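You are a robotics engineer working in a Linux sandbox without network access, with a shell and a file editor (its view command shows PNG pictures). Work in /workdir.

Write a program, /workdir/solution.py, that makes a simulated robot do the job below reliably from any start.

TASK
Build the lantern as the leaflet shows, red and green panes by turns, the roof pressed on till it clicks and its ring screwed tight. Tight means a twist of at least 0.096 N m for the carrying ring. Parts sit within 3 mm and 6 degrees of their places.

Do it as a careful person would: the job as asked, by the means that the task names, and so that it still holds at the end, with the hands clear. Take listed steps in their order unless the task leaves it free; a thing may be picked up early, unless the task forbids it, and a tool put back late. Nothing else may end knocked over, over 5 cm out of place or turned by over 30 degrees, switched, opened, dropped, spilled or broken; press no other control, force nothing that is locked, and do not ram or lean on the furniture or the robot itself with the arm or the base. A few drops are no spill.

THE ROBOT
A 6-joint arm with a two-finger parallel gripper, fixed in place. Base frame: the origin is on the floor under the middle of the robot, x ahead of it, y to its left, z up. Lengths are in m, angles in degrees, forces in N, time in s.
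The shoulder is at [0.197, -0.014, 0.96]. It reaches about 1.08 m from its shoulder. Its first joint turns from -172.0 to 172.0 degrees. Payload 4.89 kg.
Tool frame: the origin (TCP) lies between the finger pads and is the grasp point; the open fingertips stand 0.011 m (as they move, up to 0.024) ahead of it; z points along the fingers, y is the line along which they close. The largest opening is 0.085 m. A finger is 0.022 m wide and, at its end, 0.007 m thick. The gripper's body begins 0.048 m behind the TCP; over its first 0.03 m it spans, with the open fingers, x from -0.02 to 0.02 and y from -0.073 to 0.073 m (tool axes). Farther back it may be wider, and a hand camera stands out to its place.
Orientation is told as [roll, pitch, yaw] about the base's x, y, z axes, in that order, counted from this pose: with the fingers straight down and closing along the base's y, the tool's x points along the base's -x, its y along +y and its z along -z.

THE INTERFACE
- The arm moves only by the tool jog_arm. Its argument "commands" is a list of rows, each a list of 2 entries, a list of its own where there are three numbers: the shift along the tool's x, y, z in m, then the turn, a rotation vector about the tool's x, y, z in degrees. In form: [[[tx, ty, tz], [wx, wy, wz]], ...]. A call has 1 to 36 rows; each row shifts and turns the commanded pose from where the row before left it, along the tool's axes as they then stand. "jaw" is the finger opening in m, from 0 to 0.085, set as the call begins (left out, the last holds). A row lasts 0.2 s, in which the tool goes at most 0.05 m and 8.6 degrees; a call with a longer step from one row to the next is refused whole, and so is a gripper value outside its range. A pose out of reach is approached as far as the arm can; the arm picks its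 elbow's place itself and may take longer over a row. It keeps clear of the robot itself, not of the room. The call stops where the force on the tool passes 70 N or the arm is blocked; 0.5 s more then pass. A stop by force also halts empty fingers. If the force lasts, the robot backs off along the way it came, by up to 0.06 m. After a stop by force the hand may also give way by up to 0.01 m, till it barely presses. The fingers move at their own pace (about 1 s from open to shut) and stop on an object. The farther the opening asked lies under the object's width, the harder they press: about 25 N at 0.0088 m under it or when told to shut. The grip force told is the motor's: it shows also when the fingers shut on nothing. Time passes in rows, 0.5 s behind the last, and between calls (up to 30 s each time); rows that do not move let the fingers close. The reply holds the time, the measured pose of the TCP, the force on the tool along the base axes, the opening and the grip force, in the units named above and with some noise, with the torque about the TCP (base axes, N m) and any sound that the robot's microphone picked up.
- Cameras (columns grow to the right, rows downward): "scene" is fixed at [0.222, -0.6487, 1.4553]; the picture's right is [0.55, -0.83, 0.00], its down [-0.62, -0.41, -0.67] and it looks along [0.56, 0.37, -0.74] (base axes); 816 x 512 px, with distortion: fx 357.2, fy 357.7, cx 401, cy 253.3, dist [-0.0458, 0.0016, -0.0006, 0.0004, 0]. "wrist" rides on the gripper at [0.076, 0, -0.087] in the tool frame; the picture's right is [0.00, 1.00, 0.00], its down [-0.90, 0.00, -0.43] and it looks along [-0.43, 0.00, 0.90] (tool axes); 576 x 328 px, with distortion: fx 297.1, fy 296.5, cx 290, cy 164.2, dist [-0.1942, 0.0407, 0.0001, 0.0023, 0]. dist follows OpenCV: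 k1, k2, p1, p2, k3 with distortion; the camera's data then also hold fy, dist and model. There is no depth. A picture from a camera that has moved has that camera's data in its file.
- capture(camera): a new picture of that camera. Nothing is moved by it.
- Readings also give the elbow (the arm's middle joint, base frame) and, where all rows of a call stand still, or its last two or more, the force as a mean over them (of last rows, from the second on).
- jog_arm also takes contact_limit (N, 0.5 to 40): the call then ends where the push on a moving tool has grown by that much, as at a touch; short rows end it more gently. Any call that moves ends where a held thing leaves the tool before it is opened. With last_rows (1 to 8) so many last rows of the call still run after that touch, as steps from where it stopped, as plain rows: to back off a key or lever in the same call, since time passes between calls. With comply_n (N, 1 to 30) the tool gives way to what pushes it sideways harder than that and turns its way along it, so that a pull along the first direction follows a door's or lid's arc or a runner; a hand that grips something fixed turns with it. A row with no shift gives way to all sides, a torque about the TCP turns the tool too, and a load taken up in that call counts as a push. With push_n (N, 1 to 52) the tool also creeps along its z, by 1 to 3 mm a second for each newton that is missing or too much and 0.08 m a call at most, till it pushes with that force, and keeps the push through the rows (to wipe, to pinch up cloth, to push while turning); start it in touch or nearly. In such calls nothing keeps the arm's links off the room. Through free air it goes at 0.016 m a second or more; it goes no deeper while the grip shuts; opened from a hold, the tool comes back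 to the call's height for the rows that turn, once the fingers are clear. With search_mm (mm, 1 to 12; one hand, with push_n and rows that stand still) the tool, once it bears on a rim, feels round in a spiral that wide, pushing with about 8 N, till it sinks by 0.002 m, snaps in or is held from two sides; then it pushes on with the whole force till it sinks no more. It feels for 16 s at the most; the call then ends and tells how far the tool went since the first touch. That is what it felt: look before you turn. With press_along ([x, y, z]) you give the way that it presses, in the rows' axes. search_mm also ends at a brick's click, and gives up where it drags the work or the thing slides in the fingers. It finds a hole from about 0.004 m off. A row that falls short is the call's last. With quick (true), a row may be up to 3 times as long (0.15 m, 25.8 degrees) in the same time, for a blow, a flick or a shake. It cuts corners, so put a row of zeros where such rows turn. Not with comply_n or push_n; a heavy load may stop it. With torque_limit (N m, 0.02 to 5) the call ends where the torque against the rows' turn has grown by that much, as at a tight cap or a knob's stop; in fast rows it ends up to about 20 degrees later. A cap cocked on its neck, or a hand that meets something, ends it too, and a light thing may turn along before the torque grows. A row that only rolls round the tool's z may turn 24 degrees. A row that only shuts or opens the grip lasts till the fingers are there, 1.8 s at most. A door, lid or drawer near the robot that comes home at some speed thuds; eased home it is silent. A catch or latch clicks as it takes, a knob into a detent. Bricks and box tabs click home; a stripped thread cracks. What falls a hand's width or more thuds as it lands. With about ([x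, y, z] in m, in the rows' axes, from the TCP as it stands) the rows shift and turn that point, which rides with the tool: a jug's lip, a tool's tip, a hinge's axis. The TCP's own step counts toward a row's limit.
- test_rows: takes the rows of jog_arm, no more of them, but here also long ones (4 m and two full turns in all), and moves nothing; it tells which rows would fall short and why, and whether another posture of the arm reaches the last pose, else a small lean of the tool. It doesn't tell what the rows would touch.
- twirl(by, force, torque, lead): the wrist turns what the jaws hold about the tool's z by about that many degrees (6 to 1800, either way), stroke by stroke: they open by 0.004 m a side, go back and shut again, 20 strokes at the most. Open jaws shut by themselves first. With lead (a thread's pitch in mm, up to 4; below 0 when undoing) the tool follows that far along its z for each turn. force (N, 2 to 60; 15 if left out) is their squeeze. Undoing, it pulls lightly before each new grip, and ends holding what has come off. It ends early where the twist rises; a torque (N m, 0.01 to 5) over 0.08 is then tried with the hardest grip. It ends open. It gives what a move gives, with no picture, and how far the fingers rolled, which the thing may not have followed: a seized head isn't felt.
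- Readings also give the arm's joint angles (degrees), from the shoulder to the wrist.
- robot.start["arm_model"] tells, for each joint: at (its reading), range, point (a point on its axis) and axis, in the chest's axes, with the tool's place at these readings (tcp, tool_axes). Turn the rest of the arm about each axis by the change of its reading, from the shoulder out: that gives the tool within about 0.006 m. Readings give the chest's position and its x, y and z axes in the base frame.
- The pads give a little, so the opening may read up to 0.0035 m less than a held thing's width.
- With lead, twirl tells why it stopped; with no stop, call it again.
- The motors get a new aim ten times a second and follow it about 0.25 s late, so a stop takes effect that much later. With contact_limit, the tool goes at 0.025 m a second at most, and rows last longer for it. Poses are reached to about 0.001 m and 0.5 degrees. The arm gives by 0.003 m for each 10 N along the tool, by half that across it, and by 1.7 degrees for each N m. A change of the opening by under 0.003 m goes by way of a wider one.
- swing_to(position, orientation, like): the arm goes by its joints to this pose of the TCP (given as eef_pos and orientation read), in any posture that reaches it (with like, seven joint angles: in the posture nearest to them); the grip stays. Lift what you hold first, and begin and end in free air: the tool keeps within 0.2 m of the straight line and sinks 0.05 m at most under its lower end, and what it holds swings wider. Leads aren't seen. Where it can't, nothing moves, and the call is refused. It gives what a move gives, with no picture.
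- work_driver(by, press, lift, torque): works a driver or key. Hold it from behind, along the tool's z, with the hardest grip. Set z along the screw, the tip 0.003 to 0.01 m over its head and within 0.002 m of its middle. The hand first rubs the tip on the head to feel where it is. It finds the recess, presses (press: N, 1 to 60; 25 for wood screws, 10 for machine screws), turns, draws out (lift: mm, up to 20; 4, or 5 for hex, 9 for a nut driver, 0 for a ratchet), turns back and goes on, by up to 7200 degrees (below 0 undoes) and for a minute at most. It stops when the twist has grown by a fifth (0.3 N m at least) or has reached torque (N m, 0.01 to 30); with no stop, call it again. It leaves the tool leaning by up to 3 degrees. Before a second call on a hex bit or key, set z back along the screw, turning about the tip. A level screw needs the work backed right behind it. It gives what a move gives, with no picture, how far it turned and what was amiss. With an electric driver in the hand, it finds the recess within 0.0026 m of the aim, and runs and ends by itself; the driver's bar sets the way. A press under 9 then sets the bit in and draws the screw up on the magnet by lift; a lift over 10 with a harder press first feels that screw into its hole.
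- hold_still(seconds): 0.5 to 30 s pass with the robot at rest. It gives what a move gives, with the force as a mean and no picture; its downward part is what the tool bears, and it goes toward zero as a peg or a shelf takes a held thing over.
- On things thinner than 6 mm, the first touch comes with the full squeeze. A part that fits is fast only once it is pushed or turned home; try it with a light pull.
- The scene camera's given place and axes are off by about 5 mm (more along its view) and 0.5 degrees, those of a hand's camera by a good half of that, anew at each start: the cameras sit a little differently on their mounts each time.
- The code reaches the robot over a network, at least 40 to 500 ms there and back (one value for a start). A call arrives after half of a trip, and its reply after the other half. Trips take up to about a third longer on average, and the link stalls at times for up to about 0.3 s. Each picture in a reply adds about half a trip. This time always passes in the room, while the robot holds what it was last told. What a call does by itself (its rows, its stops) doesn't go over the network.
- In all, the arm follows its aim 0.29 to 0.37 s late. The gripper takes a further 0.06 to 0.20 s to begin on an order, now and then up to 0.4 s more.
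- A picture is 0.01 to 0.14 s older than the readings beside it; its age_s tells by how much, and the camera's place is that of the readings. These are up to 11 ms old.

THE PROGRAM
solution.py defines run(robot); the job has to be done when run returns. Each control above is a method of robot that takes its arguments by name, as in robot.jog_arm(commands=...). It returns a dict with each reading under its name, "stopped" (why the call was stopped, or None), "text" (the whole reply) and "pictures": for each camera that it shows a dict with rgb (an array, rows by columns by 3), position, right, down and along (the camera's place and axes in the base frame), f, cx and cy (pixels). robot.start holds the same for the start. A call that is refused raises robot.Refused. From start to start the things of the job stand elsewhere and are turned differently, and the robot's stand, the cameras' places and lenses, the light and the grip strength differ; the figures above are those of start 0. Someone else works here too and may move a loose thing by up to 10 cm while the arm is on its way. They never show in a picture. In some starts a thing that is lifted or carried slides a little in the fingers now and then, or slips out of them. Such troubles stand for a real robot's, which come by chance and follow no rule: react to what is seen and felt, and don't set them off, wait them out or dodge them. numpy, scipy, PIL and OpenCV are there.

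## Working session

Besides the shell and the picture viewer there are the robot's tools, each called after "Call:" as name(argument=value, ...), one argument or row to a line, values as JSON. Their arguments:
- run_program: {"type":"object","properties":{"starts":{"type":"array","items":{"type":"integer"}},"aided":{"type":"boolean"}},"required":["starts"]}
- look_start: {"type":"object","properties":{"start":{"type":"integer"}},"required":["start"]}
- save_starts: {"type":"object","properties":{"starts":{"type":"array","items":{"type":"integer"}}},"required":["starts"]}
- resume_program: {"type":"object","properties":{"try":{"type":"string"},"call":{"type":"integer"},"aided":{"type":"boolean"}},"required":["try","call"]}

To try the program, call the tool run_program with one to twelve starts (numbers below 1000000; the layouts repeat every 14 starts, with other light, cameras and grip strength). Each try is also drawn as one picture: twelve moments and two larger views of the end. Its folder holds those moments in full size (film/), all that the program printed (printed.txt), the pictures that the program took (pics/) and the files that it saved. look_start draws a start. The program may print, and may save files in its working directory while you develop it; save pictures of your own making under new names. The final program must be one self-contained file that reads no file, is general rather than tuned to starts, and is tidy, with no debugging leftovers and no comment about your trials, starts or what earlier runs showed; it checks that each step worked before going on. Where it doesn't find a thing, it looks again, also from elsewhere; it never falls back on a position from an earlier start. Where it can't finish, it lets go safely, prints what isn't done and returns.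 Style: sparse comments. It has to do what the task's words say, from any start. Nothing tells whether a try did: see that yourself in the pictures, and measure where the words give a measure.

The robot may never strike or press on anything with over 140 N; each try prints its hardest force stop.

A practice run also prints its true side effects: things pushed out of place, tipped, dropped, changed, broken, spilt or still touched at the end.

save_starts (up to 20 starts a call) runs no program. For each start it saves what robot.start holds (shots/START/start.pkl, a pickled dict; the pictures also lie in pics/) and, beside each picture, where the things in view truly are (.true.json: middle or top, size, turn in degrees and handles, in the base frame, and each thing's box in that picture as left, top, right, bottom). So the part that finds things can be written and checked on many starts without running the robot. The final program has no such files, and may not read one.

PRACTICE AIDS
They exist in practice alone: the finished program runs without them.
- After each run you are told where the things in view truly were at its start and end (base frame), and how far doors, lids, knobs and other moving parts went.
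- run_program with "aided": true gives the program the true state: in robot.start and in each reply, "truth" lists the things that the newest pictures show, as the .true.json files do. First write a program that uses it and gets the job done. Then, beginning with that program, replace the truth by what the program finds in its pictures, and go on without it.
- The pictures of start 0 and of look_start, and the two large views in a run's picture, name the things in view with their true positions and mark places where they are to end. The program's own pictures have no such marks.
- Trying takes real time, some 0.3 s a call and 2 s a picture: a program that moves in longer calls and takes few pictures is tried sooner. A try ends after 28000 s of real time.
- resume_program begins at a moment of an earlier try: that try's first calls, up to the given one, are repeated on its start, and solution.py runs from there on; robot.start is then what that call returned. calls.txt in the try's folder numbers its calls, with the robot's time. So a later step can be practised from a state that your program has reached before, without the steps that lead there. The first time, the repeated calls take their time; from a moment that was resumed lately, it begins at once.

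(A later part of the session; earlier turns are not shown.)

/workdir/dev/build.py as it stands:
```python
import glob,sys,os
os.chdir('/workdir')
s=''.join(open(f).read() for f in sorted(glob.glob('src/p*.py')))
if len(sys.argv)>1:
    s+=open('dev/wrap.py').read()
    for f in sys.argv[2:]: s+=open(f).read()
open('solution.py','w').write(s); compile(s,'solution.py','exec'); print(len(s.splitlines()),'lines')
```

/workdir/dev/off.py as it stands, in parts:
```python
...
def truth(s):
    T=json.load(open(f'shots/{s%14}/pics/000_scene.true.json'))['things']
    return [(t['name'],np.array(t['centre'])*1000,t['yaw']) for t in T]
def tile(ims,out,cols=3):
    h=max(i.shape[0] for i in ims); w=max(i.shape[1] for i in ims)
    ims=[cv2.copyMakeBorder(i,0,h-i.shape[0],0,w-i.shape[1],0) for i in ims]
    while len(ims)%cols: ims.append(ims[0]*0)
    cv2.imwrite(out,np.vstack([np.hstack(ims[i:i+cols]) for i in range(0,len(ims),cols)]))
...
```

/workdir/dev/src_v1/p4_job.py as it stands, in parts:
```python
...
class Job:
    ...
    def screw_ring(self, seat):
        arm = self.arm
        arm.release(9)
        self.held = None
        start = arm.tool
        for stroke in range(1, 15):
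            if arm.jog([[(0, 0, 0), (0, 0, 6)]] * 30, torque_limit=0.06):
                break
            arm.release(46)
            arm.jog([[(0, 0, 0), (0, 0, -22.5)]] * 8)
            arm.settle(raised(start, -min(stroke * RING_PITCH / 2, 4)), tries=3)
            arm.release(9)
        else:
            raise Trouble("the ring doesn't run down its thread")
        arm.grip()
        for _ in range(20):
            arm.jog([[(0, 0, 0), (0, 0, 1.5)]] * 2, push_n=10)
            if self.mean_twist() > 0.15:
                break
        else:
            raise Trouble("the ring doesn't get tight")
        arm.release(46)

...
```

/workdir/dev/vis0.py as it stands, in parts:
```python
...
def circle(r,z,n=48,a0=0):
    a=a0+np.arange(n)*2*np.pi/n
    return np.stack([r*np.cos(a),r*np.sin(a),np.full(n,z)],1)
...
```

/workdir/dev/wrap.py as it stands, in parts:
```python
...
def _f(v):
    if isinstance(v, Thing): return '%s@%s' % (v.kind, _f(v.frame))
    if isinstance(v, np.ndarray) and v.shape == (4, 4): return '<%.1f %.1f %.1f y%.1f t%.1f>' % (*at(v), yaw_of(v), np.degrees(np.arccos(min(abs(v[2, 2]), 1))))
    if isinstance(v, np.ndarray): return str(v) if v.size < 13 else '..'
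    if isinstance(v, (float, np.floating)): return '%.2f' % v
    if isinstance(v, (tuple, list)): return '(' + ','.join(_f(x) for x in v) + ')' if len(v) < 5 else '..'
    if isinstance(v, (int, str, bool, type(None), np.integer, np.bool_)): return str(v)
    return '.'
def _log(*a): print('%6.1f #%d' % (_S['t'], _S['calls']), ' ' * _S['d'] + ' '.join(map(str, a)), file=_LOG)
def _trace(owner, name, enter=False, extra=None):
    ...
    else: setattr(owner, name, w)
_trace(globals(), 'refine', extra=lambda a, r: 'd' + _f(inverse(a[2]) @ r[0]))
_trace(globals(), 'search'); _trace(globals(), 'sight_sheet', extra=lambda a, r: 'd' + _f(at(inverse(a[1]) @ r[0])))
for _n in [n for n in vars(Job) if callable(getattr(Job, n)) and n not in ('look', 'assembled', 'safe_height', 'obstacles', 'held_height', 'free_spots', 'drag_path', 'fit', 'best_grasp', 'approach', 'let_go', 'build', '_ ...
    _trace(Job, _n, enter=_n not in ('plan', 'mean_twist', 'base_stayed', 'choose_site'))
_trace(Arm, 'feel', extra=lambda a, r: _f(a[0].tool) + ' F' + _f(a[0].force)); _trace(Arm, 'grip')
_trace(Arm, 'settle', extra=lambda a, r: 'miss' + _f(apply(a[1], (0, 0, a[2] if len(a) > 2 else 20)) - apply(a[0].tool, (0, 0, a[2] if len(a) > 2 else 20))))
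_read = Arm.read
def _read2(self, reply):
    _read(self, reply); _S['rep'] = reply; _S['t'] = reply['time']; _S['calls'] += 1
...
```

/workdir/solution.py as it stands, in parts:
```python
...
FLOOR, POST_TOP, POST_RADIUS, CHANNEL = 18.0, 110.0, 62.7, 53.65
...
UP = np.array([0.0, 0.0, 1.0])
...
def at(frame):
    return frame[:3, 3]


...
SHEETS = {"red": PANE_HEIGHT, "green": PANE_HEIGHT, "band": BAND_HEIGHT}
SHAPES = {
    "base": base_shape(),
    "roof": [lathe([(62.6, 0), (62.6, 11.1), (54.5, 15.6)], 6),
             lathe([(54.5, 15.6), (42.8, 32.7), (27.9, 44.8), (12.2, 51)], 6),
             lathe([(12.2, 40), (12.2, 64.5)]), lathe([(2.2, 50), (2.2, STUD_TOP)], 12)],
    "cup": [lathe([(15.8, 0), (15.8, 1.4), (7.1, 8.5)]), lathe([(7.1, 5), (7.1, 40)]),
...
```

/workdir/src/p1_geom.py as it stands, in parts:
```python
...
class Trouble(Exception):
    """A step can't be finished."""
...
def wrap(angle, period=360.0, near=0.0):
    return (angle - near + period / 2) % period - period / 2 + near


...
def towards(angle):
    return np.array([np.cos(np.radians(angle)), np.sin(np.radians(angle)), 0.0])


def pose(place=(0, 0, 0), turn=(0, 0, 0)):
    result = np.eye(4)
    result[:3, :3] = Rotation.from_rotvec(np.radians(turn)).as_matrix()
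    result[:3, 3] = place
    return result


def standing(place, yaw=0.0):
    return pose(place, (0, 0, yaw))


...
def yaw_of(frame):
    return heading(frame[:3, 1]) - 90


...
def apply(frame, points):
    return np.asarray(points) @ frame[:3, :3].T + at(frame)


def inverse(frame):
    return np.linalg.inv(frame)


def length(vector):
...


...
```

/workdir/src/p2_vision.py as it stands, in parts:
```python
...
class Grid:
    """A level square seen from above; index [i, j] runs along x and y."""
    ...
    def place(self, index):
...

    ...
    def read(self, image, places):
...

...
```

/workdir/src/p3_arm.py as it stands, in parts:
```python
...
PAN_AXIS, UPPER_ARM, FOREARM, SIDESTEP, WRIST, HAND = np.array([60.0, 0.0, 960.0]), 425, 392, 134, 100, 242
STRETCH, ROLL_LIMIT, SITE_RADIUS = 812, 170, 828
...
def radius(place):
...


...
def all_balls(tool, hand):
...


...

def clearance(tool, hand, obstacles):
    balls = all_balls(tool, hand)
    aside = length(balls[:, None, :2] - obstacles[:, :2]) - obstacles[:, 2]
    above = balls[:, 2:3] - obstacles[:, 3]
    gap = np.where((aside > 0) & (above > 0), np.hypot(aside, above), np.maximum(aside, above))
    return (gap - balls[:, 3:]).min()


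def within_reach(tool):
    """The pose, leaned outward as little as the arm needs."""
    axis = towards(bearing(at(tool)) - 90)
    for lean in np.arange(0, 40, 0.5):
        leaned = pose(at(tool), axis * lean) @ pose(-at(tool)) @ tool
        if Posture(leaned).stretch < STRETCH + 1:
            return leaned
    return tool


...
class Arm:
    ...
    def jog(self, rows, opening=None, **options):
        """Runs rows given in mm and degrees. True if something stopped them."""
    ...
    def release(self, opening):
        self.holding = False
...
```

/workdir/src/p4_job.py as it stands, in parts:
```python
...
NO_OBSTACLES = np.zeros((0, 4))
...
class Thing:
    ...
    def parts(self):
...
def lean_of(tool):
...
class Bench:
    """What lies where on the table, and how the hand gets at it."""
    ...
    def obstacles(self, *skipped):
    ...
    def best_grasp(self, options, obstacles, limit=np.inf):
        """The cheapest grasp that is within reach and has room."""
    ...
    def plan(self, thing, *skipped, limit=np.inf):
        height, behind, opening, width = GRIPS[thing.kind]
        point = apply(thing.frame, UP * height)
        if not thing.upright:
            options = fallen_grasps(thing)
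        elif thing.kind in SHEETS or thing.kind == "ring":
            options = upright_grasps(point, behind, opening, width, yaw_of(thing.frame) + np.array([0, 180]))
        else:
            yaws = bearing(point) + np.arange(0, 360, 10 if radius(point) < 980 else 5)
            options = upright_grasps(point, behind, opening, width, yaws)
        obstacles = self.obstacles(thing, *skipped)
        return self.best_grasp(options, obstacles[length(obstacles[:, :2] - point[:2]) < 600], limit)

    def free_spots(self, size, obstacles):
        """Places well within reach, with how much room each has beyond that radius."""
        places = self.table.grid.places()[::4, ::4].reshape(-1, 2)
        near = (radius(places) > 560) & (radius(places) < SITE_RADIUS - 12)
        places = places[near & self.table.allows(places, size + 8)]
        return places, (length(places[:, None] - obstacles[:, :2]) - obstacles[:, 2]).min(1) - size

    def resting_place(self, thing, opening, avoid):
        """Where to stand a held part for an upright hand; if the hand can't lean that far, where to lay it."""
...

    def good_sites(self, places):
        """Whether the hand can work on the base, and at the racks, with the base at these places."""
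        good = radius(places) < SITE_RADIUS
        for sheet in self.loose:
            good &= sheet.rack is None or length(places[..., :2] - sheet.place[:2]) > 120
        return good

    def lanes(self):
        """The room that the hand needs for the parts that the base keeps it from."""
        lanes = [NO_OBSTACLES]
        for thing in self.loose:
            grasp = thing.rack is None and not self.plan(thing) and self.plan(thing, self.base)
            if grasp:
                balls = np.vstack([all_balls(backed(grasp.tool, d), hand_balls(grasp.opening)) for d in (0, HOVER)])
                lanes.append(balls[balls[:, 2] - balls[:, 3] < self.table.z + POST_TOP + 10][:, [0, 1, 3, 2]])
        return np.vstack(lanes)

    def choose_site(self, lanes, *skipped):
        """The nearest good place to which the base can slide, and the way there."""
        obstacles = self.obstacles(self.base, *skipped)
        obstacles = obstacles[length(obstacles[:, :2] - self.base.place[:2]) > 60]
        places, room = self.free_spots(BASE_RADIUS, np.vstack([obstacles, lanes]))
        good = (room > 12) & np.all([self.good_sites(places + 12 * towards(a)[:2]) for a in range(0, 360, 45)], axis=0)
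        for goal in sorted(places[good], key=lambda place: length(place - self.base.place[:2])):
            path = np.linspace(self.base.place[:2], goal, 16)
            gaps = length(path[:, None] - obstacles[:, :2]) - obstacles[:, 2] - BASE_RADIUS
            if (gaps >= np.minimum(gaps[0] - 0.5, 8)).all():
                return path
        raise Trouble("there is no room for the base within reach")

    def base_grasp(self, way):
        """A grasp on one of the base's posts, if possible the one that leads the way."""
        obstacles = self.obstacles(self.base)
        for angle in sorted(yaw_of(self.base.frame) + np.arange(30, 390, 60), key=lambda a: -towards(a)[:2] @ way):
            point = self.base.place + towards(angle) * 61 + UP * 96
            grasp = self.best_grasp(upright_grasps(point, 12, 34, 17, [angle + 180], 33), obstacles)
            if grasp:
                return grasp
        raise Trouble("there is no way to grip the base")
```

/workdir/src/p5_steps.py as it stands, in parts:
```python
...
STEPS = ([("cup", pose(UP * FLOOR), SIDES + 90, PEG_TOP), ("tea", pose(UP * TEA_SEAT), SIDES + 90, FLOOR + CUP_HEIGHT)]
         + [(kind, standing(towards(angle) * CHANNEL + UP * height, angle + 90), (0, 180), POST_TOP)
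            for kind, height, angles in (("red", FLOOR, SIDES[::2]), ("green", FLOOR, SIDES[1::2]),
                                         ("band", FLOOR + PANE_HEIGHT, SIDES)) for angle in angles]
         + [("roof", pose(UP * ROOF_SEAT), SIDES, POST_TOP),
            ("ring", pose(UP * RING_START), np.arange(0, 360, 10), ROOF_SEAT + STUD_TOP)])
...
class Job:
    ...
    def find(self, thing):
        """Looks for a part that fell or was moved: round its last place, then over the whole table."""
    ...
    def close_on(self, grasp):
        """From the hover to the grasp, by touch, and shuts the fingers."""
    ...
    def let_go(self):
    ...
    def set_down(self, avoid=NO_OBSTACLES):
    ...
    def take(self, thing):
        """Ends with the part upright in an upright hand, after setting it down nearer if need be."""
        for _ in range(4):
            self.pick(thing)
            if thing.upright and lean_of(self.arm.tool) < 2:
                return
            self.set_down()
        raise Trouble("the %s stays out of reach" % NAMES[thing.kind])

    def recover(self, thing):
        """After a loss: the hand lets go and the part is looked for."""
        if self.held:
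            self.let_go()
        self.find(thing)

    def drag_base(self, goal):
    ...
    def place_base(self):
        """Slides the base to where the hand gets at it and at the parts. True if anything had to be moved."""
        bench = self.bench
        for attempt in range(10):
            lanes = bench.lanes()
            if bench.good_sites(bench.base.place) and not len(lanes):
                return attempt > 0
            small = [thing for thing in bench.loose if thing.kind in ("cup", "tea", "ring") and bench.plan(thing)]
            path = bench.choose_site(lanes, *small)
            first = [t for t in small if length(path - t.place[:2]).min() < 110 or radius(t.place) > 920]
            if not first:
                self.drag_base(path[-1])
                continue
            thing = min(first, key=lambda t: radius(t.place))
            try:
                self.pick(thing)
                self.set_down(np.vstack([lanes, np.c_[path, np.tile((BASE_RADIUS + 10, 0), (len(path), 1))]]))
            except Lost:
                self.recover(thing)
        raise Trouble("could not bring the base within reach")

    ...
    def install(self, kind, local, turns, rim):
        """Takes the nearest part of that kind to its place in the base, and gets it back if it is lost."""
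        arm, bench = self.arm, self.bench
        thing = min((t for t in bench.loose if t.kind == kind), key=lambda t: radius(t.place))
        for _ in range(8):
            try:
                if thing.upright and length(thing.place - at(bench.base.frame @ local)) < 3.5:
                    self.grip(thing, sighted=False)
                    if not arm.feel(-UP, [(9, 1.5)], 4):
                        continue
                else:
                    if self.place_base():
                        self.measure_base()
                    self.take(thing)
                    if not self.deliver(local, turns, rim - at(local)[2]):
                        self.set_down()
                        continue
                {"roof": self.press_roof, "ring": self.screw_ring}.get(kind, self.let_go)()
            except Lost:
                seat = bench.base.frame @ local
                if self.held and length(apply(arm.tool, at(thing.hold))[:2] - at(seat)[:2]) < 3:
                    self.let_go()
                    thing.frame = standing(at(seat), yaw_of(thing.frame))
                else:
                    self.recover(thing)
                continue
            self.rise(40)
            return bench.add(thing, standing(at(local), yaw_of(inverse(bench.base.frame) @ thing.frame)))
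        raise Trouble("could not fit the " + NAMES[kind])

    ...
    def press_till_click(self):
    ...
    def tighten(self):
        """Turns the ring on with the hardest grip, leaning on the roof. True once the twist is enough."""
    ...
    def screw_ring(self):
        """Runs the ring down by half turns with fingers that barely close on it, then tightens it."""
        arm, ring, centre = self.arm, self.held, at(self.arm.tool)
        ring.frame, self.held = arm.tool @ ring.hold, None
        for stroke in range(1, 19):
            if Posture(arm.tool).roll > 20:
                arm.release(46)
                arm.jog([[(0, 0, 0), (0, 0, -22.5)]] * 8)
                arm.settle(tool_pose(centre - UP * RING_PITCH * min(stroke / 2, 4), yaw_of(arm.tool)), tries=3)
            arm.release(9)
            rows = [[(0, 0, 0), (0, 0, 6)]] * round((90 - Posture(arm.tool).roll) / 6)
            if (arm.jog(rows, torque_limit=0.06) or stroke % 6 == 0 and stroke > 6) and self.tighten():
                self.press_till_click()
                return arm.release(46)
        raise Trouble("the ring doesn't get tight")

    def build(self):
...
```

```bash
cd /workdir && python3 - <<'E'
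p=open('src/p5_steps.py').read()
p=p.replace('''        for stroke in range(1, 19):
''','''        for stroke in range(1, 15):
''').replace('''            if (arm.jog(rows, torque_limit=0.06) or stroke % 6 == 0 and stroke > 6) and self.tighten():
                self.press_till_click()
                return arm.release(46)
        raise Trouble("the ring doesn't get tight")
''','''            if arm.jog(rows, torque_limit=0.06) and self.tighten():
                break
        else:
            if not self.tighten():
                raise Trouble("the ring doesn't get tight")
        self.press_till_click()
        arm.release(46)
''')
p=p.replace('''                seat = bench.base.frame @ local
                if self.held and length(apply(arm.tool, at(thing.hold))[:2] - at(seat)[:2]) < 3:
                    self.let_go()
                    thing.frame = standing(at(seat), yaw_of(thing.frame))
                else:
                    self.recover(thing)
                continue
''','''                self.recover(thing, at(bench.base.frame @ local))
                continue
''')
p=p.replace('''    def recover(self, thing):
        """After a loss: the hand lets go and the part is looked for."""
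        if self.held:
            self.let_go()
        self.find(thing)
''','''    def recover(self, thing, seat=None):
        """Looks for a lost part. One that fell right into its seat is left for the fingers to feel there."""
        if self.held:
            self.let_go()
            guided = thing.kind not in SHEETS or thing.place[2] < self.bench.table.z + POST_TOP - 2
            if seat is not None and guided and length(thing.place[:2] - seat[:2]) < 3:
                thing.frame = standing(seat, yaw_of(thing.frame))
                return
        self.find(thing)
''')
p=p.replace('''            try:
                self.set_down()
            except Trouble:
''','''            try:
                self.set_down()
            except Lost:
                pass
            except Trouble:
''')
open('src/p5_steps.py','w').write(p)
p=open('dev/wrap.py').read()
a=p.index("_trace(globals(), 'search')"); b=p.index("_trace(Arm, 'feel'")
p=p[:a]+'''_trace(globals(), 'sight_sheet', extra=lambda a, r: 'd' + _f(at(inverse(a[1]) @ r[0])))
for _n in 'survey seek_base measure_base find sight grip set_down drag_base lower_into deliver install press_roof screw_ring tighten give_up recover'.split(): _trace(Job, _n, enter=True)
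for _n in 'base_stayed mean_twist close_on'.split(): _trace(Job, _n)
for _n in 'detect locate resting_place choose_site'.split(): _trace(Bench, _n)
_trace(Bench, 'rest', extra=lambda a, r: _f(a[1]) + ' mid' + _f(np.vstack(a[1].parts()).mean(0)))
_trace(Job, 'let_go', extra=lambda a, r: 'F' + _f(a[0].arm.force))
'''+p[b:]
p=p.replace("_trace(globals(), 'refine', extra=lambda a, r: 'd' + _f(inverse(a[2]) @ r[0]))","""_refine = refine
def refine(*a, **k):
    r = _refine(*a, **k)
    if not _S.get('quiet'): _log('refine', _f(r[0]), r[1], 'd' + _f(inverse(a[2]) @ r[0]))
    return r
_locate = locate
def locate(*a):
    _S['quiet'] = 1
    _pk.dump(dict(kind=a[0], n=_S['n'], count=len(a[1]), z=a[2].z, centre=a[3].place([a[3].count / 2] * 2), known=a[4]), open('loc_%03d.pkl' % _S['n'], 'wb'))
    try: return _locate(*a)
    finally: _S['quiet'] = 0""")
p=p.replace("np.degrees(np.arccos(min(abs(v[2, 2]), 1))))","np.degrees(np.arccos(min(abs(v[2, 2]), 1))))")
open('dev/wrap.py','w').write(p)
E
cat > dev/sh.sh <<'E'
#!/bin/bash
f=/workdir/runs/$1/log.txt
flt() { grep -v -E "\*\* +\{'hardest|as much as was asked \{'hardest" $f; }
if [ "$2" = "" ]; then flt | grep -E "\*\*|!|END|>seek|>drag|>set_down|Trace|Error|File|Stopped|>install|rest |locate|DROP|SKIP|close_on.*False|lower_into  -> False|TRUTH.*tilt ([1-9][0-9]|[3-9])" | grep -v -E "!take|!install|!deliver|!grip|!close_on|!lower|!set_down|'snap'|slipped out|Lost it isn't where it stood$^" | sed -E 's/ t0\.[0-9]>/>/g; s/>install ([a-z]*).*/>\1/; s/ +/ /g; s/stopped in row//; s/locate.*-> /locate /; s/rest .*None/rest/; s/close_on.*->/close_on/; s/\.[0-9]+ #/ #/; s/; the fingers.*//' | cut -c1-130 | awk '{ if ($3 ~ /^>(cup|tea|red|green|band|roof|ring)$/) printf "%s@%d ", $3, $1; else printf "\n%s\n", $0 }' | grep -v '^$' | head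 -${N:-30}
else flt | awk -v a=$2 -v b=${3:-1e9} '$1>=a && $1<=b' | grep -v -E ">sight|sight  ->" | sed 's/ t0\.[0-9]>/>/g; s/sight_sheet .*-> (/sheet (/; s/settle .*None/settle/; s/feel .*->/feel/; s/locate.*-> /locate /; s/rest .*None/rest/; s/  */ /g' | cut -c1-150 | head -${N:-45}; fi
E
cat > dev/t7.py <<'E'
exec(open('/workdir/dev/off.py').read())
class FT:
    z=740.; grid=Grid((620,-370),620,3)
    def allows(s,p,m=6): p=np.asarray(p); return (p[...,0]-p[...,1])/2**.5>s.edge+m
    def leaflet_rim(s): return np.zeros((0,2))
def mk(st):
    j=Bench(); j.table=FT(); tr=[]
    for n,c,y in truth(st):
        k={'lantern base':'base','lantern roof':'roof','candle cup':'cup','tea light':'tea','pierced band':'band','carrying ring':'ring'}.get(n,n.split()[0])
        if k not in SHAPES: continue
        t=Thing(k,standing([c[0],c[1],748 if k in SHEETS else 740],y))
        if k=='base': j.base=t
        else: j.loose.append(t)
    for ks in (('red','green'),('band',)):
        ss=[t for t in j.loose if t.kind in ks]; r=Thing('rack',standing(np.mean([t.place for t in ss],0)-8*UP,-45)); j.racks.append(r)
        for t in ss: t.rack=r
    j.table.edge=min((t.place[0]-t.place[1])/2**.5 for t in j.loose+[j.base])-60
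    return j
if __name__=='__main__':
  for st in range(14):
    j=mk(st); t0=time.time(); lanes=j.lanes()
    out=f'{st}: base r{radius(j.base.place):.0f} good {j.good_sites(j.base.place)} lanes {len(lanes)} {time.time()-t0:.1f}s'
    if not j.good_sites(j.base.place) or len(lanes):
        small=[t for t in j.loose if t.kind in('cup','tea','ring') and j.plan(t)]; p=j.choose_site(lanes,*small); g=j.base_grasp(p[-1]-p[0])
        out+=f' drag {length(p[-1]-p[0]):.0f} lean {lean_of(g.tool):.0f}'
        j.base.frame=standing([*p[-1],740],yaw_of(j.base.frame))
    for t in j.loose:
        g=j.plan(t)
        if g is None: out+=f' {t.kind}:NONE'; continue
        if lean_of(g.tool)>1:
            t.hold=inverse(g.tool)@t.frame; s=j.resting_place(t,g.width+10,NO_OBSTACLES)
            out+=f' {t.kind}:l{lean_of(g.tool):.0f},{"NOREST" if s is None else round(length(at(s)-t.place))}'
    print(out,round(time.time()-t0,1))
E
python3 dev/t7.py
```

```text
0: base r712 good True lanes 0 0.2s 0.6
1: base r824 good True lanes 0 0.8s red:l6,406 cup:l12,384 tea:l21,412 1.9
2: base r980 good False lanes 0 0.1s drag 177 lean 12 red:l6,489 cup:l3,114 tea:NONE 15.3Traceback (most recent call last):
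  File "/workdir/dev/t7.py", line 24, in <module>
    small=[t for t in j.loose if t.kind in('cup','tea','ring') and j.plan(t)]; p=j.choose_site(lanes,*small); g=j.base_grasp(p[-1]-p[0])
                                                                                 ~~~~~~~~~~~~~^^^^^^^^^^^^^^
  File "src/p4_job.py", line 296, in choose_site
    raise Trouble("there is no room for the base within reach")
Trouble: there is no room for the base within reach
```

```bash
cd /workdir && cat > dev/t8.py <<'E'
__name__='x'; exec(open('/workdir/dev/t7.py').read())
def plot(j,lanes=None,extra=None):
    im=np.full((520,520,3),255,np.uint8); P=lambda p:(int((p[0]-150)*.5),int((250-p[1])*.5))
    for o in j.obstacles(): cv2.circle(im,P(o),max(int(o[2]*.5),1),(120,120,120),-1)
    if lanes is not None:
        for o in lanes: cv2.circle(im,P(o),max(int(o[2]*.5),1),(255,0,0),1)
    cv2.circle(im,P(PAN_AXIS),414,(0,200,0),1)
    if extra is not None:
        for p in extra: cv2.circle(im,P(p),1,(0,0,255),-1)
    return im
ims=[]
for st in (2,3,4,5):
    j=mk(st); lanes=j.lanes(); small=[t for t in j.loose if t.kind in('cup','tea','ring') and j.plan(t)]
    ob=j.obstacles(j.base,*small); pl,room=j.free_spots(75,np.vstack([ob,lanes])); good=(room>12)&j.good_sites(pl)
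    print(st,len(lanes),[(t.kind,round(radius(t.place))) for t in small],good.sum())
    ims.append(plot(j,lanes,pl[good]))
tile(ims,'v/a.png',4)
E
python3 dev/t8.py
```

```text
2 0 [('cup', 929), ('tea', 864)] 126
3 937 [('tea', 933)] 101
4 0 [('cup', 852), ('tea', 509)] 762
5 0 [('cup', 762), ('tea', 919)] 361
```

View /workdir/v/a.png

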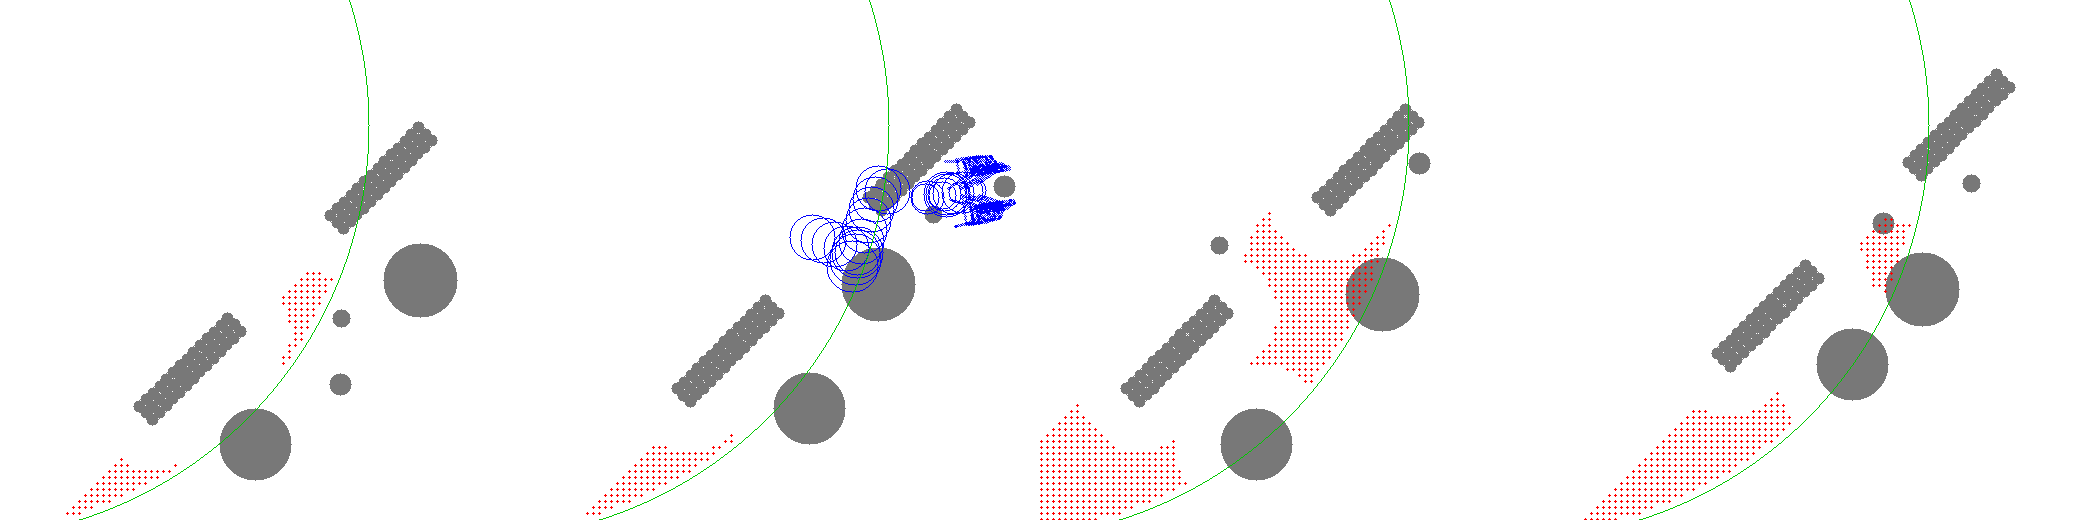

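```bash
cd /workdir && python3 - <<'E'
p=open('src/p4_job.py').read()
p=p.replace('''    def free_spots(self, size, obstacles):
        """Places well within reach, with how much room each has beyond that radius."""
        places = self.table.grid.places()[::4, ::4].reshape(-1, 2)
        near = (radius(places) > 560) & (radius(places) < SITE_RADIUS - 12)
''','''    def free_spots(self, size, obstacles, reach=SITE_RADIUS - 12):
        """Places within reach, with how much room each has beyond that radius."""
        places = self.table.grid.places()[::4, ::4].reshape(-1, 2)
        near = (radius(places) > 560) & (radius(places) < reach)
''')
a=p.index('    def good_sites('); b=p.index('    def lanes(')
p=p[:a]+'''    def good_sites(self, places, margin=0):
        """Whether the hand can work on the base, and at the racks, with the base at these places."""
        good = radius(places) < SITE_RADIUS - margin
        for sheet in self.loose:
            good &= sheet.rack is None or length(places[..., :2] - sheet.place[:2]) > 120 + margin
        return good

'''+p[b:]
p=p.replace('''        """The nearest good place to which the base can slide, and the way there."""''','''        """The base's shortest way out of these lanes or, if there are none, to a good place."""''')
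p=p.replace('''np.vstack([obstacles, lanes]))
        good = (room > 12) & np.all([self.good_sites(places + 12 * towards(a)[:2]) for a in range(0, 360, 45)], axis=0)
''','''np.vstack([obstacles, lanes]), 960)
        good = (room > 12) & (self.good_sites(places, 12) | (len(lanes) > 0))
''')
p=p.replace('''    def base_grasp(self, way):''','''    def must_go_first(self, thing, path):
        """Whether the thing lies in the base's way, or could not be gripped once the base is at its end."""
        before, self.base.frame = self.base.frame, standing([*path[-1], self.table.z], yaw_of(self.base.frame))
        result = length(path - thing.place[:2]).min() < 110 or not self.plan(thing)
        self.base.frame = before
        return result

    def base_grasp(self, way):''')
open('src/p4_job.py','w').write(p)
p=open('src/p5_steps.py').read()
p=p.replace("[t for t in small if length(path - t.place[:2]).min() < 110 or radius(t.place) > 920]","[thing for thing in small if bench.must_go_first(thing, path)]")
open('src/p5_steps.py','w').write(p)
p=open('src/p3_arm.py').read()
a=p.index('def clearance('); b=p.index('def within_reach')
p=p[:a]+'''def clearance(tool, hand, obstacles, ample=15.0):
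    """The least gap between the obstacles and the hand or the arm, up to an ample one."""
    gaps = [ample]
    balls = all_balls(tool, hand)
    for group in (balls[balls[:, 3] <= 1], balls[balls[:, 3] > 1]):
        middle = group[:, :2].mean(0)
        span = (length(group[:, :2] - middle) + group[:, 3]).max() + ample
        near = obstacles[(length(obstacles[:, :2] - middle) - obstacles[:, 2] < span)
                         & (obstacles[:, 3] > (group[:, 2] - group[:, 3]).min() - ample)]
        aside = length(group[:, None, :2] - near[:, :2]) - near[:, 2]
        above = group[:, 2:3] - near[:, 3]
        gap = np.where((aside > 0) & (above > 0), np.hypot(aside, above), np.maximum(aside, above))
        gaps.append((gap - group[:, 3:]).min(initial=ample))
    return min(gaps)


'''+p[b:]
open('src/p3_arm.py','w').write(p)
p=open('src/p4_job.py').read()
p=p.replace('''        obstacles = self.obstacles(thing, *skipped)
        return self.best_grasp(options, obstacles[length(obstacles[:, :2] - point[:2]) < 600], limit)
''','''        return self.best_grasp(options, self.obstacles(thing, *skipped), limit)
''')
open('src/p4_job.py','w').write(p)
p=open('dev/t7.py').read()
a=p.index("if __name__")
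p=p[:a]+'''def shift(j,t,avoid=NO_OBSTACLES):
    g=j.plan(t)
    if g is None: return f' {t.kind}:NONE'
    t.hold=inverse(g.tool)@t.frame; s=j.resting_place(t,g.width+10,avoid)
    if s is None: return f' {t.kind}:NOREST'
    o=f' {t.kind}:l{lean_of(g.tool):.0f},{length(at(s)-t.place):.0f}'; t.frame=s; t.rack=None; return o
def sim(j):
    out=''
    for a in range(10):
        lanes=j.lanes()
        if j.good_sites(j.base.place) and not len(lanes): break
        small=[t for t in j.loose if t.kind in('cup','tea','ring') and j.plan(t)]; p=j.choose_site(lanes,*small)
        first=[t for t in small if j.must_go_first(t,p)]
        if first: out+=shift(j,min(first,key=lambda t:radius(t.place)),np.vstack([lanes,np.c_[p,np.tile((85,0),(16,1))]])); continue
        g=j.base_grasp(p[-1]-p[0]); out+=f' {"park" if len(lanes) else "drag"} {length(p[-1]-p[0]):.0f} l{lean_of(g.tool):.0f}'
        j.base.frame=standing([*p[-1],740],yaw_of(j.base.frame))
    else: out+=' LOOP'
    out+=' |'
    for k,*_ in STEPS:
        ts=[t for t in j.loose if t.kind==k]
        if not ts: continue
        t=min(ts,key=lambda t:radius(t.place)); g=j.plan(t)
        if g is None or lean_of(g.tool)>1: out+=shift(j,t)
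        j.loose.remove(t)
    return out
if __name__=='__main__':
  for st in range(14):
    j=mk(st); t0=time.time()
    try: print(st,sim(j),round(time.time()-t0,1))
    except Trouble as e: print(st,e)
'''
open('dev/t7.py','w').write(p)
E
python3 dev/t7.py
```

```text
0  | 0.1
1  | cup:l12,384 tea:l21,412 red:l6,406 0.8
2  tea:l0,130 drag 177 l12 | cup:l3,366 red:l6,489 0.4
3  park 77 l0 cup:l48,496 drag 129 l0 | tea:l6,175 red:l6,248 red:l15,287 3.3
4  drag 33 l0 | 0.3
5  drag 64 l0 | tea:l3,210 red:l6,297 red:l18,337 0.4
6  | cup:l12,301 tea:l3,360 0.3
7  | tea:l21,322 red:l6,510 0.5
8  | 0.1
9  | cup:l6,127 red:l6,446 red:l18,485 0.3
10  drag 30 l0 | 0.4
11  | tea:l15,408 0.3
12  | red:l6,382 red:l18,421 0.2
13  | tea:l9,285 0.2
```

```bash
cd /workdir && cat > dev/t8.py <<'E'
__name__='x'; exec(open('/workdir/dev/t7.py').read())
rng=np.random.default_rng(1); bad=0;n=0
for st in range(14):
  for rep in range(10):
    j=mk(st); t=j.base if rep<7 else [t for t in j.loose if t.kind=='cup'][0]; F=t.frame; size=75 if t is j.base else 23
    for _ in range(100):
        t.frame=pose(towards(rng.uniform(0,360))*rng.uniform(50,100))@F; o=j.obstacles(t)
        if (length(o[:,:2]-t.place[:2])-o[:,2]).min()>size+5 and j.table.allows(t.place,size): break
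    else: continue
    r=radius(t.place); n+=1
    try: out=sim(j)
    except Trouble as e: out='NO '+str(e)
    if 'NO' in out or 'LOOP' in out: bad+=1; print(st,t.kind,'r%.0f'%r,(t.place-at(F)).round()[:2],out[:150])
print(bad,n)
E
time python3 dev/t8.py
```

```text
0 140
real	1m15.754s
user	1m15.618s
sys	0m0.304s
```

```bash
cd /workdir && python3 dev/build.py dev && python3 -m pyflakes solution.py 2>&1 | head
```

```text
1649 lines
python3.13: No module named pyflakes
```

Call:
run_program(
  starts=[3,2,5,1,9,12],
  aided=true,
)

```text
start 3: the program ran to its end; ended at 944 s after 536 calls; force stops 0; side effects: none; picture: runs/017_start3/film.png
truly, at the start (base frame, m): lantern base middle [0.867, -0.318, 0.795], turned 122.0 degrees; red glass pane middle [1.018, 0.0, 0.779], turned -45.0 degrees; red glass pane middle [0.99, -0.028, 0.779], turned -45.0 degrees; green glass pane middle [0.962, -0.057, 0.779], turned -45.0 degrees; red glass pane middle [0.933, -0.085, 0.779], turned -45.0 degrees; green glass pane middle [0.905, -0.113, 0.779], turned -45.0 degrees; green glass pane middle [0.877, -0.141, 0.779], turned -45.0 degrees; pierced band middle [0.636, -0.382, 0.762], turned -45.0 degrees; pierced band middle [0.608, -0.41, 0.762], turned -45.0 degrees; pierced band middle [0.58, -0.438, 0.762], turned -45.0 degrees; pierced band middle [0.552, -0.467, 0.762], turned -45.0 degrees; pierced band middle [0.523, -0.495, 0.762], turned -45.0 degrees; pierced band middle [0.495, -0.523, 0.762], turned -45.0 degrees; candle cup middle [1.119, -0.122, 0.765], turned 23.0 degrees; tea light middle [0.976, -0.178, 0.748], turned 123.0 degrees; lantern roof middle [0.729, -0.568, 0.777], turned -129.0 degrees
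truly, at the end (base frame, m): lantern base middle [0.815, -0.309, 0.795], turned 124.0 degrees; red glass pane middle [0.791, -0.358, 0.789], turned -26.0 degrees; green glass pane middle [0.761, -0.312, 0.789], turned -86.0 degrees; pierced band middle [0.79, -0.357, 0.834], turned -26.0 degrees; pierced band middle [0.761, -0.312, 0.834], turned -86.0 degrees; lantern roof middle [0.815, -0.309, 0.879], turned -120.0 degrees; carrying ring middle [0.815, -0.309, 0.933], turned -35.0 degrees; leaflet middle [1.15, -0.526, 0.873], turned -124.0 degrees
Stopped: the roof doesn't click. Not fitted: carrying ring.

start 2: the program ran to its end; ended at 1121 s after 550 calls; force stops 0; side effects: none; picture: runs/017_start2/film.png
truly, at the start (base frame, m): lantern base middle [0.99, -0.31, 0.795], turned 56.0 degrees; red glass pane middle [0.983, -0.035, 0.779], turned -45.0 degrees; red glass pane middle [0.955, -0.064, 0.779], turned -45.0 degrees; green glass pane middle [0.926, -0.092, 0.779], turned -45.0 degrees; red glass pane middle [0.898, -0.12, 0.779], turned -45.0 degrees; green glass pane middle [0.87, -0.149, 0.779], turned -45.0 degrees; green glass pane middle [0.841, -0.177, 0.779], turned -45.0 degrees; pierced band middle [0.601, -0.417, 0.762], turned -45.0 degrees; pierced band middle [0.573, -0.445, 0.762], turned -45.0 degrees; pierced band middle [0.544, -0.474, 0.762], turned -45.0 degrees; pierced band middle [0.516, -0.502, 0.762], turned -45.0 degrees; pierced band middle [0.488, -0.53, 0.762], turned -45.0 degrees; pierced band middle [0.46, -0.559, 0.762], turned -45.0 degrees; candle cup middle [0.83, -0.519, 0.765], turned 117.0 degrees; tea light middle [0.833, -0.386, 0.748], turned -167.0 degrees; lantern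 roof middle [0.66, -0.639, 0.777], turned 98.0 degrees
truly, at the end (base frame, m): lantern base middle [0.802, -0.329, 0.795], turned 17.0 degrees; red glass pane middle [0.762, -0.293, 0.789], turned 48.0 degrees; green glass pane middle [0.751, -0.344, 0.789], turned -73.0 degrees; green glass pane middle [0.813, -0.276, 0.789], turned -13.0 degrees; pierced band middle [0.762, -0.293, 0.834], turned 47.0 degrees; pierced band middle [0.813, -0.276, 0.834], turned -13.0 degrees; lantern roof middle [0.802, -0.329, 0.879], turned 138.0 degrees; carrying ring middle [0.802, -0.329, 0.933], turned 154.0 degrees

start 5: the program ran to its end; ended at 603 s after 285 calls; force stops 0; side effects: none; picture: runs/017_start5/film.png
truly, at the start (base frame, m): lantern base middle [0.874, -0.329, 0.795], turned 91.0 degrees; red glass pane middle [1.018, 0.071, 0.779], turned -45.0 degrees; red glass pane middle [0.99, 0.042, 0.779], turned -45.0 degrees; green glass pane middle [0.962, 0.014, 0.779], turned -45.0 degrees; red glass pane middle [0.933, -0.014, 0.779], turned -45.0 degrees; green glass pane middle [0.905, -0.042, 0.779], turned -45.0 degrees; green glass pane middle [0.877, -0.071, 0.779], turned -45.0 degrees; pierced band middle [0.636, -0.311, 0.762], turned -45.0 degrees; pierced band middle [0.608, -0.339, 0.762], turned -45.0 degrees; pierced band middle [0.58, -0.368, 0.762], turned -45.0 degrees; pierced band middle [0.552, -0.396, 0.762], turned -45.0 degrees; pierced band middle [0.523, -0.424, 0.762], turned -45.0 degrees; pierced band middle [0.495, -0.453, 0.762], turned -45.0 degrees; candle cup middle [0.796, -0.196, 0.765], turned -33.0 degrees; tea light middle [0.972, -0.116, 0.748], turned -51.0 degrees; lantern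 roof middle [0.735, -0.478, 0.777], turned 23.0 degrees
truly, at the end (base frame, m): lantern base middle [0.815, -0.323, 0.795], turned 65.0 degrees; red glass pane middle [1.018, 0.071, 0.779], turned -45.0 degrees; red glass pane middle [0.99, 0.042, 0.779], turned -45.0 degrees; green glass pane middle [0.962, 0.014, 0.779], turned -45.0 degrees; red glass pane middle [0.768, -0.135, 0.771], turned -11.0 degrees; green glass pane middle [0.905, -0.042, 0.779], turned -45.0 degrees; green glass pane middle [0.877, -0.071, 0.779], turned -45.0 degrees; pierced band middle [0.636, -0.311, 0.762], turned -45.0 degrees; pierced band middle [0.608, -0.339, 0.762], turned -45.0 degrees; pierced band middle [0.58, -0.368, 0.762], turned -45.0 degrees; pierced band middle [0.552, -0.396, 0.762], turned -45.0 degrees; pierced band middle [0.523, -0.424, 0.762], turned -45.0 degrees; pierced band middle [0.495, -0.453, 0.762], turned -45.0 degrees; candle cup middle [0.815, -0.323, 0.783], turned -40.0 degrees; tea light middle [0.815, -0.323, 0.809], turned -69.0 degrees; lantern roof middle [0.735, -0.478, 0.777], turned 23.0 degrees
Stopped: the red pane doesn't go into its place. Not fitted: red pane, red pane, red pane, green pane, green pane, green pane, pierced band, pierced band, pierced band, pierced band, pierced band, pierced band, roof, carrying ring.

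start 1: the program ran to its end; ended at 887 s after 481 calls; force stops 0; side effects: none; picture: runs/017_start1/film.png
truly, at the start (base frame, m): lantern base middle [0.838, -0.272, 0.795], turned -133.0 degrees; red glass pane middle [0.983, 0.035, 0.779], turned -45.0 degrees; red glass pane middle [0.955, 0.007, 0.779], turned -45.0 degrees; green glass pane middle [0.926, -0.021, 0.779], turned -45.0 degrees; red glass pane middle [0.898, -0.05, 0.779], turned -45.0 degrees; green glass pane middle [0.87, -0.078, 0.779], turned -45.0 degrees; green glass pane middle [0.841, -0.106, 0.779], turned -45.0 degrees; pierced band middle [0.601, -0.346, 0.762], turned -45.0 degrees; pierced band middle [0.573, -0.375, 0.762], turned -45.0 degrees; pierced band middle [0.544, -0.403, 0.762], turned -45.0 degrees; pierced band middle [0.516, -0.431, 0.762], turned -45.0 degrees; pierced band middle [0.488, -0.46, 0.762], turned -45.0 degrees; pierced band middle [0.46, -0.488, 0.762], turned -45.0 degrees; candle cup middle [1.008, -0.034, 0.765], turned 44.0 degrees; tea light middle [1.064, -0.084, 0.748], turned -134.0 degrees; lantern roof middle [0.722, -0.455, 0.777], turned 28.0 degrees
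truly, at the end (base frame, m): lantern base middle [0.838, -0.272, 0.795], turned -133.0 degrees; red glass pane middle [0.786, -0.261, 0.789], turned -103.0 degrees; green glass pane middle [0.822, -0.221, 0.789], turned 17.0 degrees; pierced band middle [0.786, -0.261, 0.834], turned -103.0 degrees; pierced band middle [0.822, -0.221, 0.834], turned 18.0 degrees; lantern roof middle [0.838, -0.272, 0.879], turned 48.0 degrees; carrying ring middle [0.839, -0.272, 0.933], turned -27.0 degrees

start 9: the program ran to its end; ended at 867 s after 487 calls; force stops 0; side effects: none; picture: runs/017_start9/film.png
truly, at the start (base frame, m): lantern base middle [0.748, -0.218, 0.795], turned 151.0 degrees; red glass pane middle [1.018, 0.071, 0.779], turned -45.0 degrees; red glass pane middle [0.99, 0.042, 0.779], turned -45.0 degrees; green glass pane middle [0.962, 0.014, 0.779], turned -45.0 degrees; red glass pane middle [0.933, -0.014, 0.779], turned -45.0 degrees; green glass pane middle [0.905, -0.042, 0.779], turned -45.0 degrees; green glass pane middle [0.877, -0.071, 0.779], turned -45.0 degrees; pierced band middle [0.636, -0.311, 0.762], turned -45.0 degrees; pierced band middle [0.608, -0.339, 0.762], turned -45.0 degrees; pierced band middle [0.58, -0.368, 0.762], turned -45.0 degrees; pierced band middle [0.552, -0.396, 0.762], turned -45.0 degrees; pierced band middle [0.523, -0.424, 0.762], turned -45.0 degrees; pierced band middle [0.495, -0.453, 0.762], turned -45.0 degrees; candle cup middle [0.896, -0.425, 0.765], turned -104.0 degrees; tea light middle [0.911, -0.247, 0.748], turned 19.0 degrees; lantern roof middle [0.711, -0.488, 0.777], turned -150.0 degrees
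truly, at the end (base frame, m): lantern base middle [0.748, -0.218, 0.795], turned 151.0 degrees; red glass pane middle [0.748, -0.272, 0.789], turned 1.0 degrees; green glass pane middle [0.701, -0.245, 0.789], turned -59.0 degrees; pierced band middle [0.748, -0.272, 0.834], turned 1.0 degrees; pierced band middle [0.702, -0.245, 0.834], turned -60.0 degrees; lantern roof middle [0.748, -0.219, 0.879], turned -152.0 degrees; carrying ring middle [0.748, -0.219, 0.933], turned -30.0 degrees
Stopped: the roof doesn't click. Not fitted: carrying ring.

start 12: the program ran to its end; ended at 1063 s after 576 calls; force stops 0; side effects: none; picture: runs/017_start12/film.png
truly, at the start (base frame, m): lantern base middle [0.75, -0.146, 0.795], turned 3.0 degrees; red glass pane middle [1.018, 0.071, 0.779], turned -45.0 degrees; red glass pane middle [0.99, 0.042, 0.779], turned -45.0 degrees; green glass pane middle [0.962, 0.014, 0.779], turned -45.0 degrees; red glass pane middle [0.933, -0.014, 0.779], turned -45.0 degrees; green glass pane middle [0.905, -0.042, 0.779], turned -45.0 degrees; green glass pane middle [0.877, -0.071, 0.779], turned -45.0 degrees; pierced band middle [0.636, -0.311, 0.762], turned -45.0 degrees; pierced band middle [0.608, -0.339, 0.762], turned -45.0 degrees; pierced band middle [0.58, -0.368, 0.762], turned -45.0 degrees; pierced band middle [0.552, -0.396, 0.762], turned -45.0 degrees; pierced band middle [0.523, -0.424, 0.762], turned -45.0 degrees; pierced band middle [0.495, -0.453, 0.762], turned -45.0 degrees; candle cup middle [0.929, -0.266, 0.765], turned 127.0 degrees; tea light middle [0.95, -0.158, 0.748], turned -144.0 degrees; lantern roof middle [0.693, -0.456, 0.777], turned 123.0 degrees
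truly, at the end (base frame, m): lantern base middle [0.749, -0.146, 0.795], turned 2.0 degrees; red glass pane middle [0.725, -0.195, 0.789], turned 153.0 degrees; green glass pane middle [0.695, -0.149, 0.789], turned -87.0 degrees; pierced band middle [0.724, -0.194, 0.834], turned -28.0 degrees; pierced band middle [0.696, -0.149, 0.834], turned -88.0 degrees; lantern roof middle [0.749, -0.146, 0.879], turned 122.0 degrees; carrying ring middle [0.749, -0.147, 0.933], turned -24.0 degrees
```

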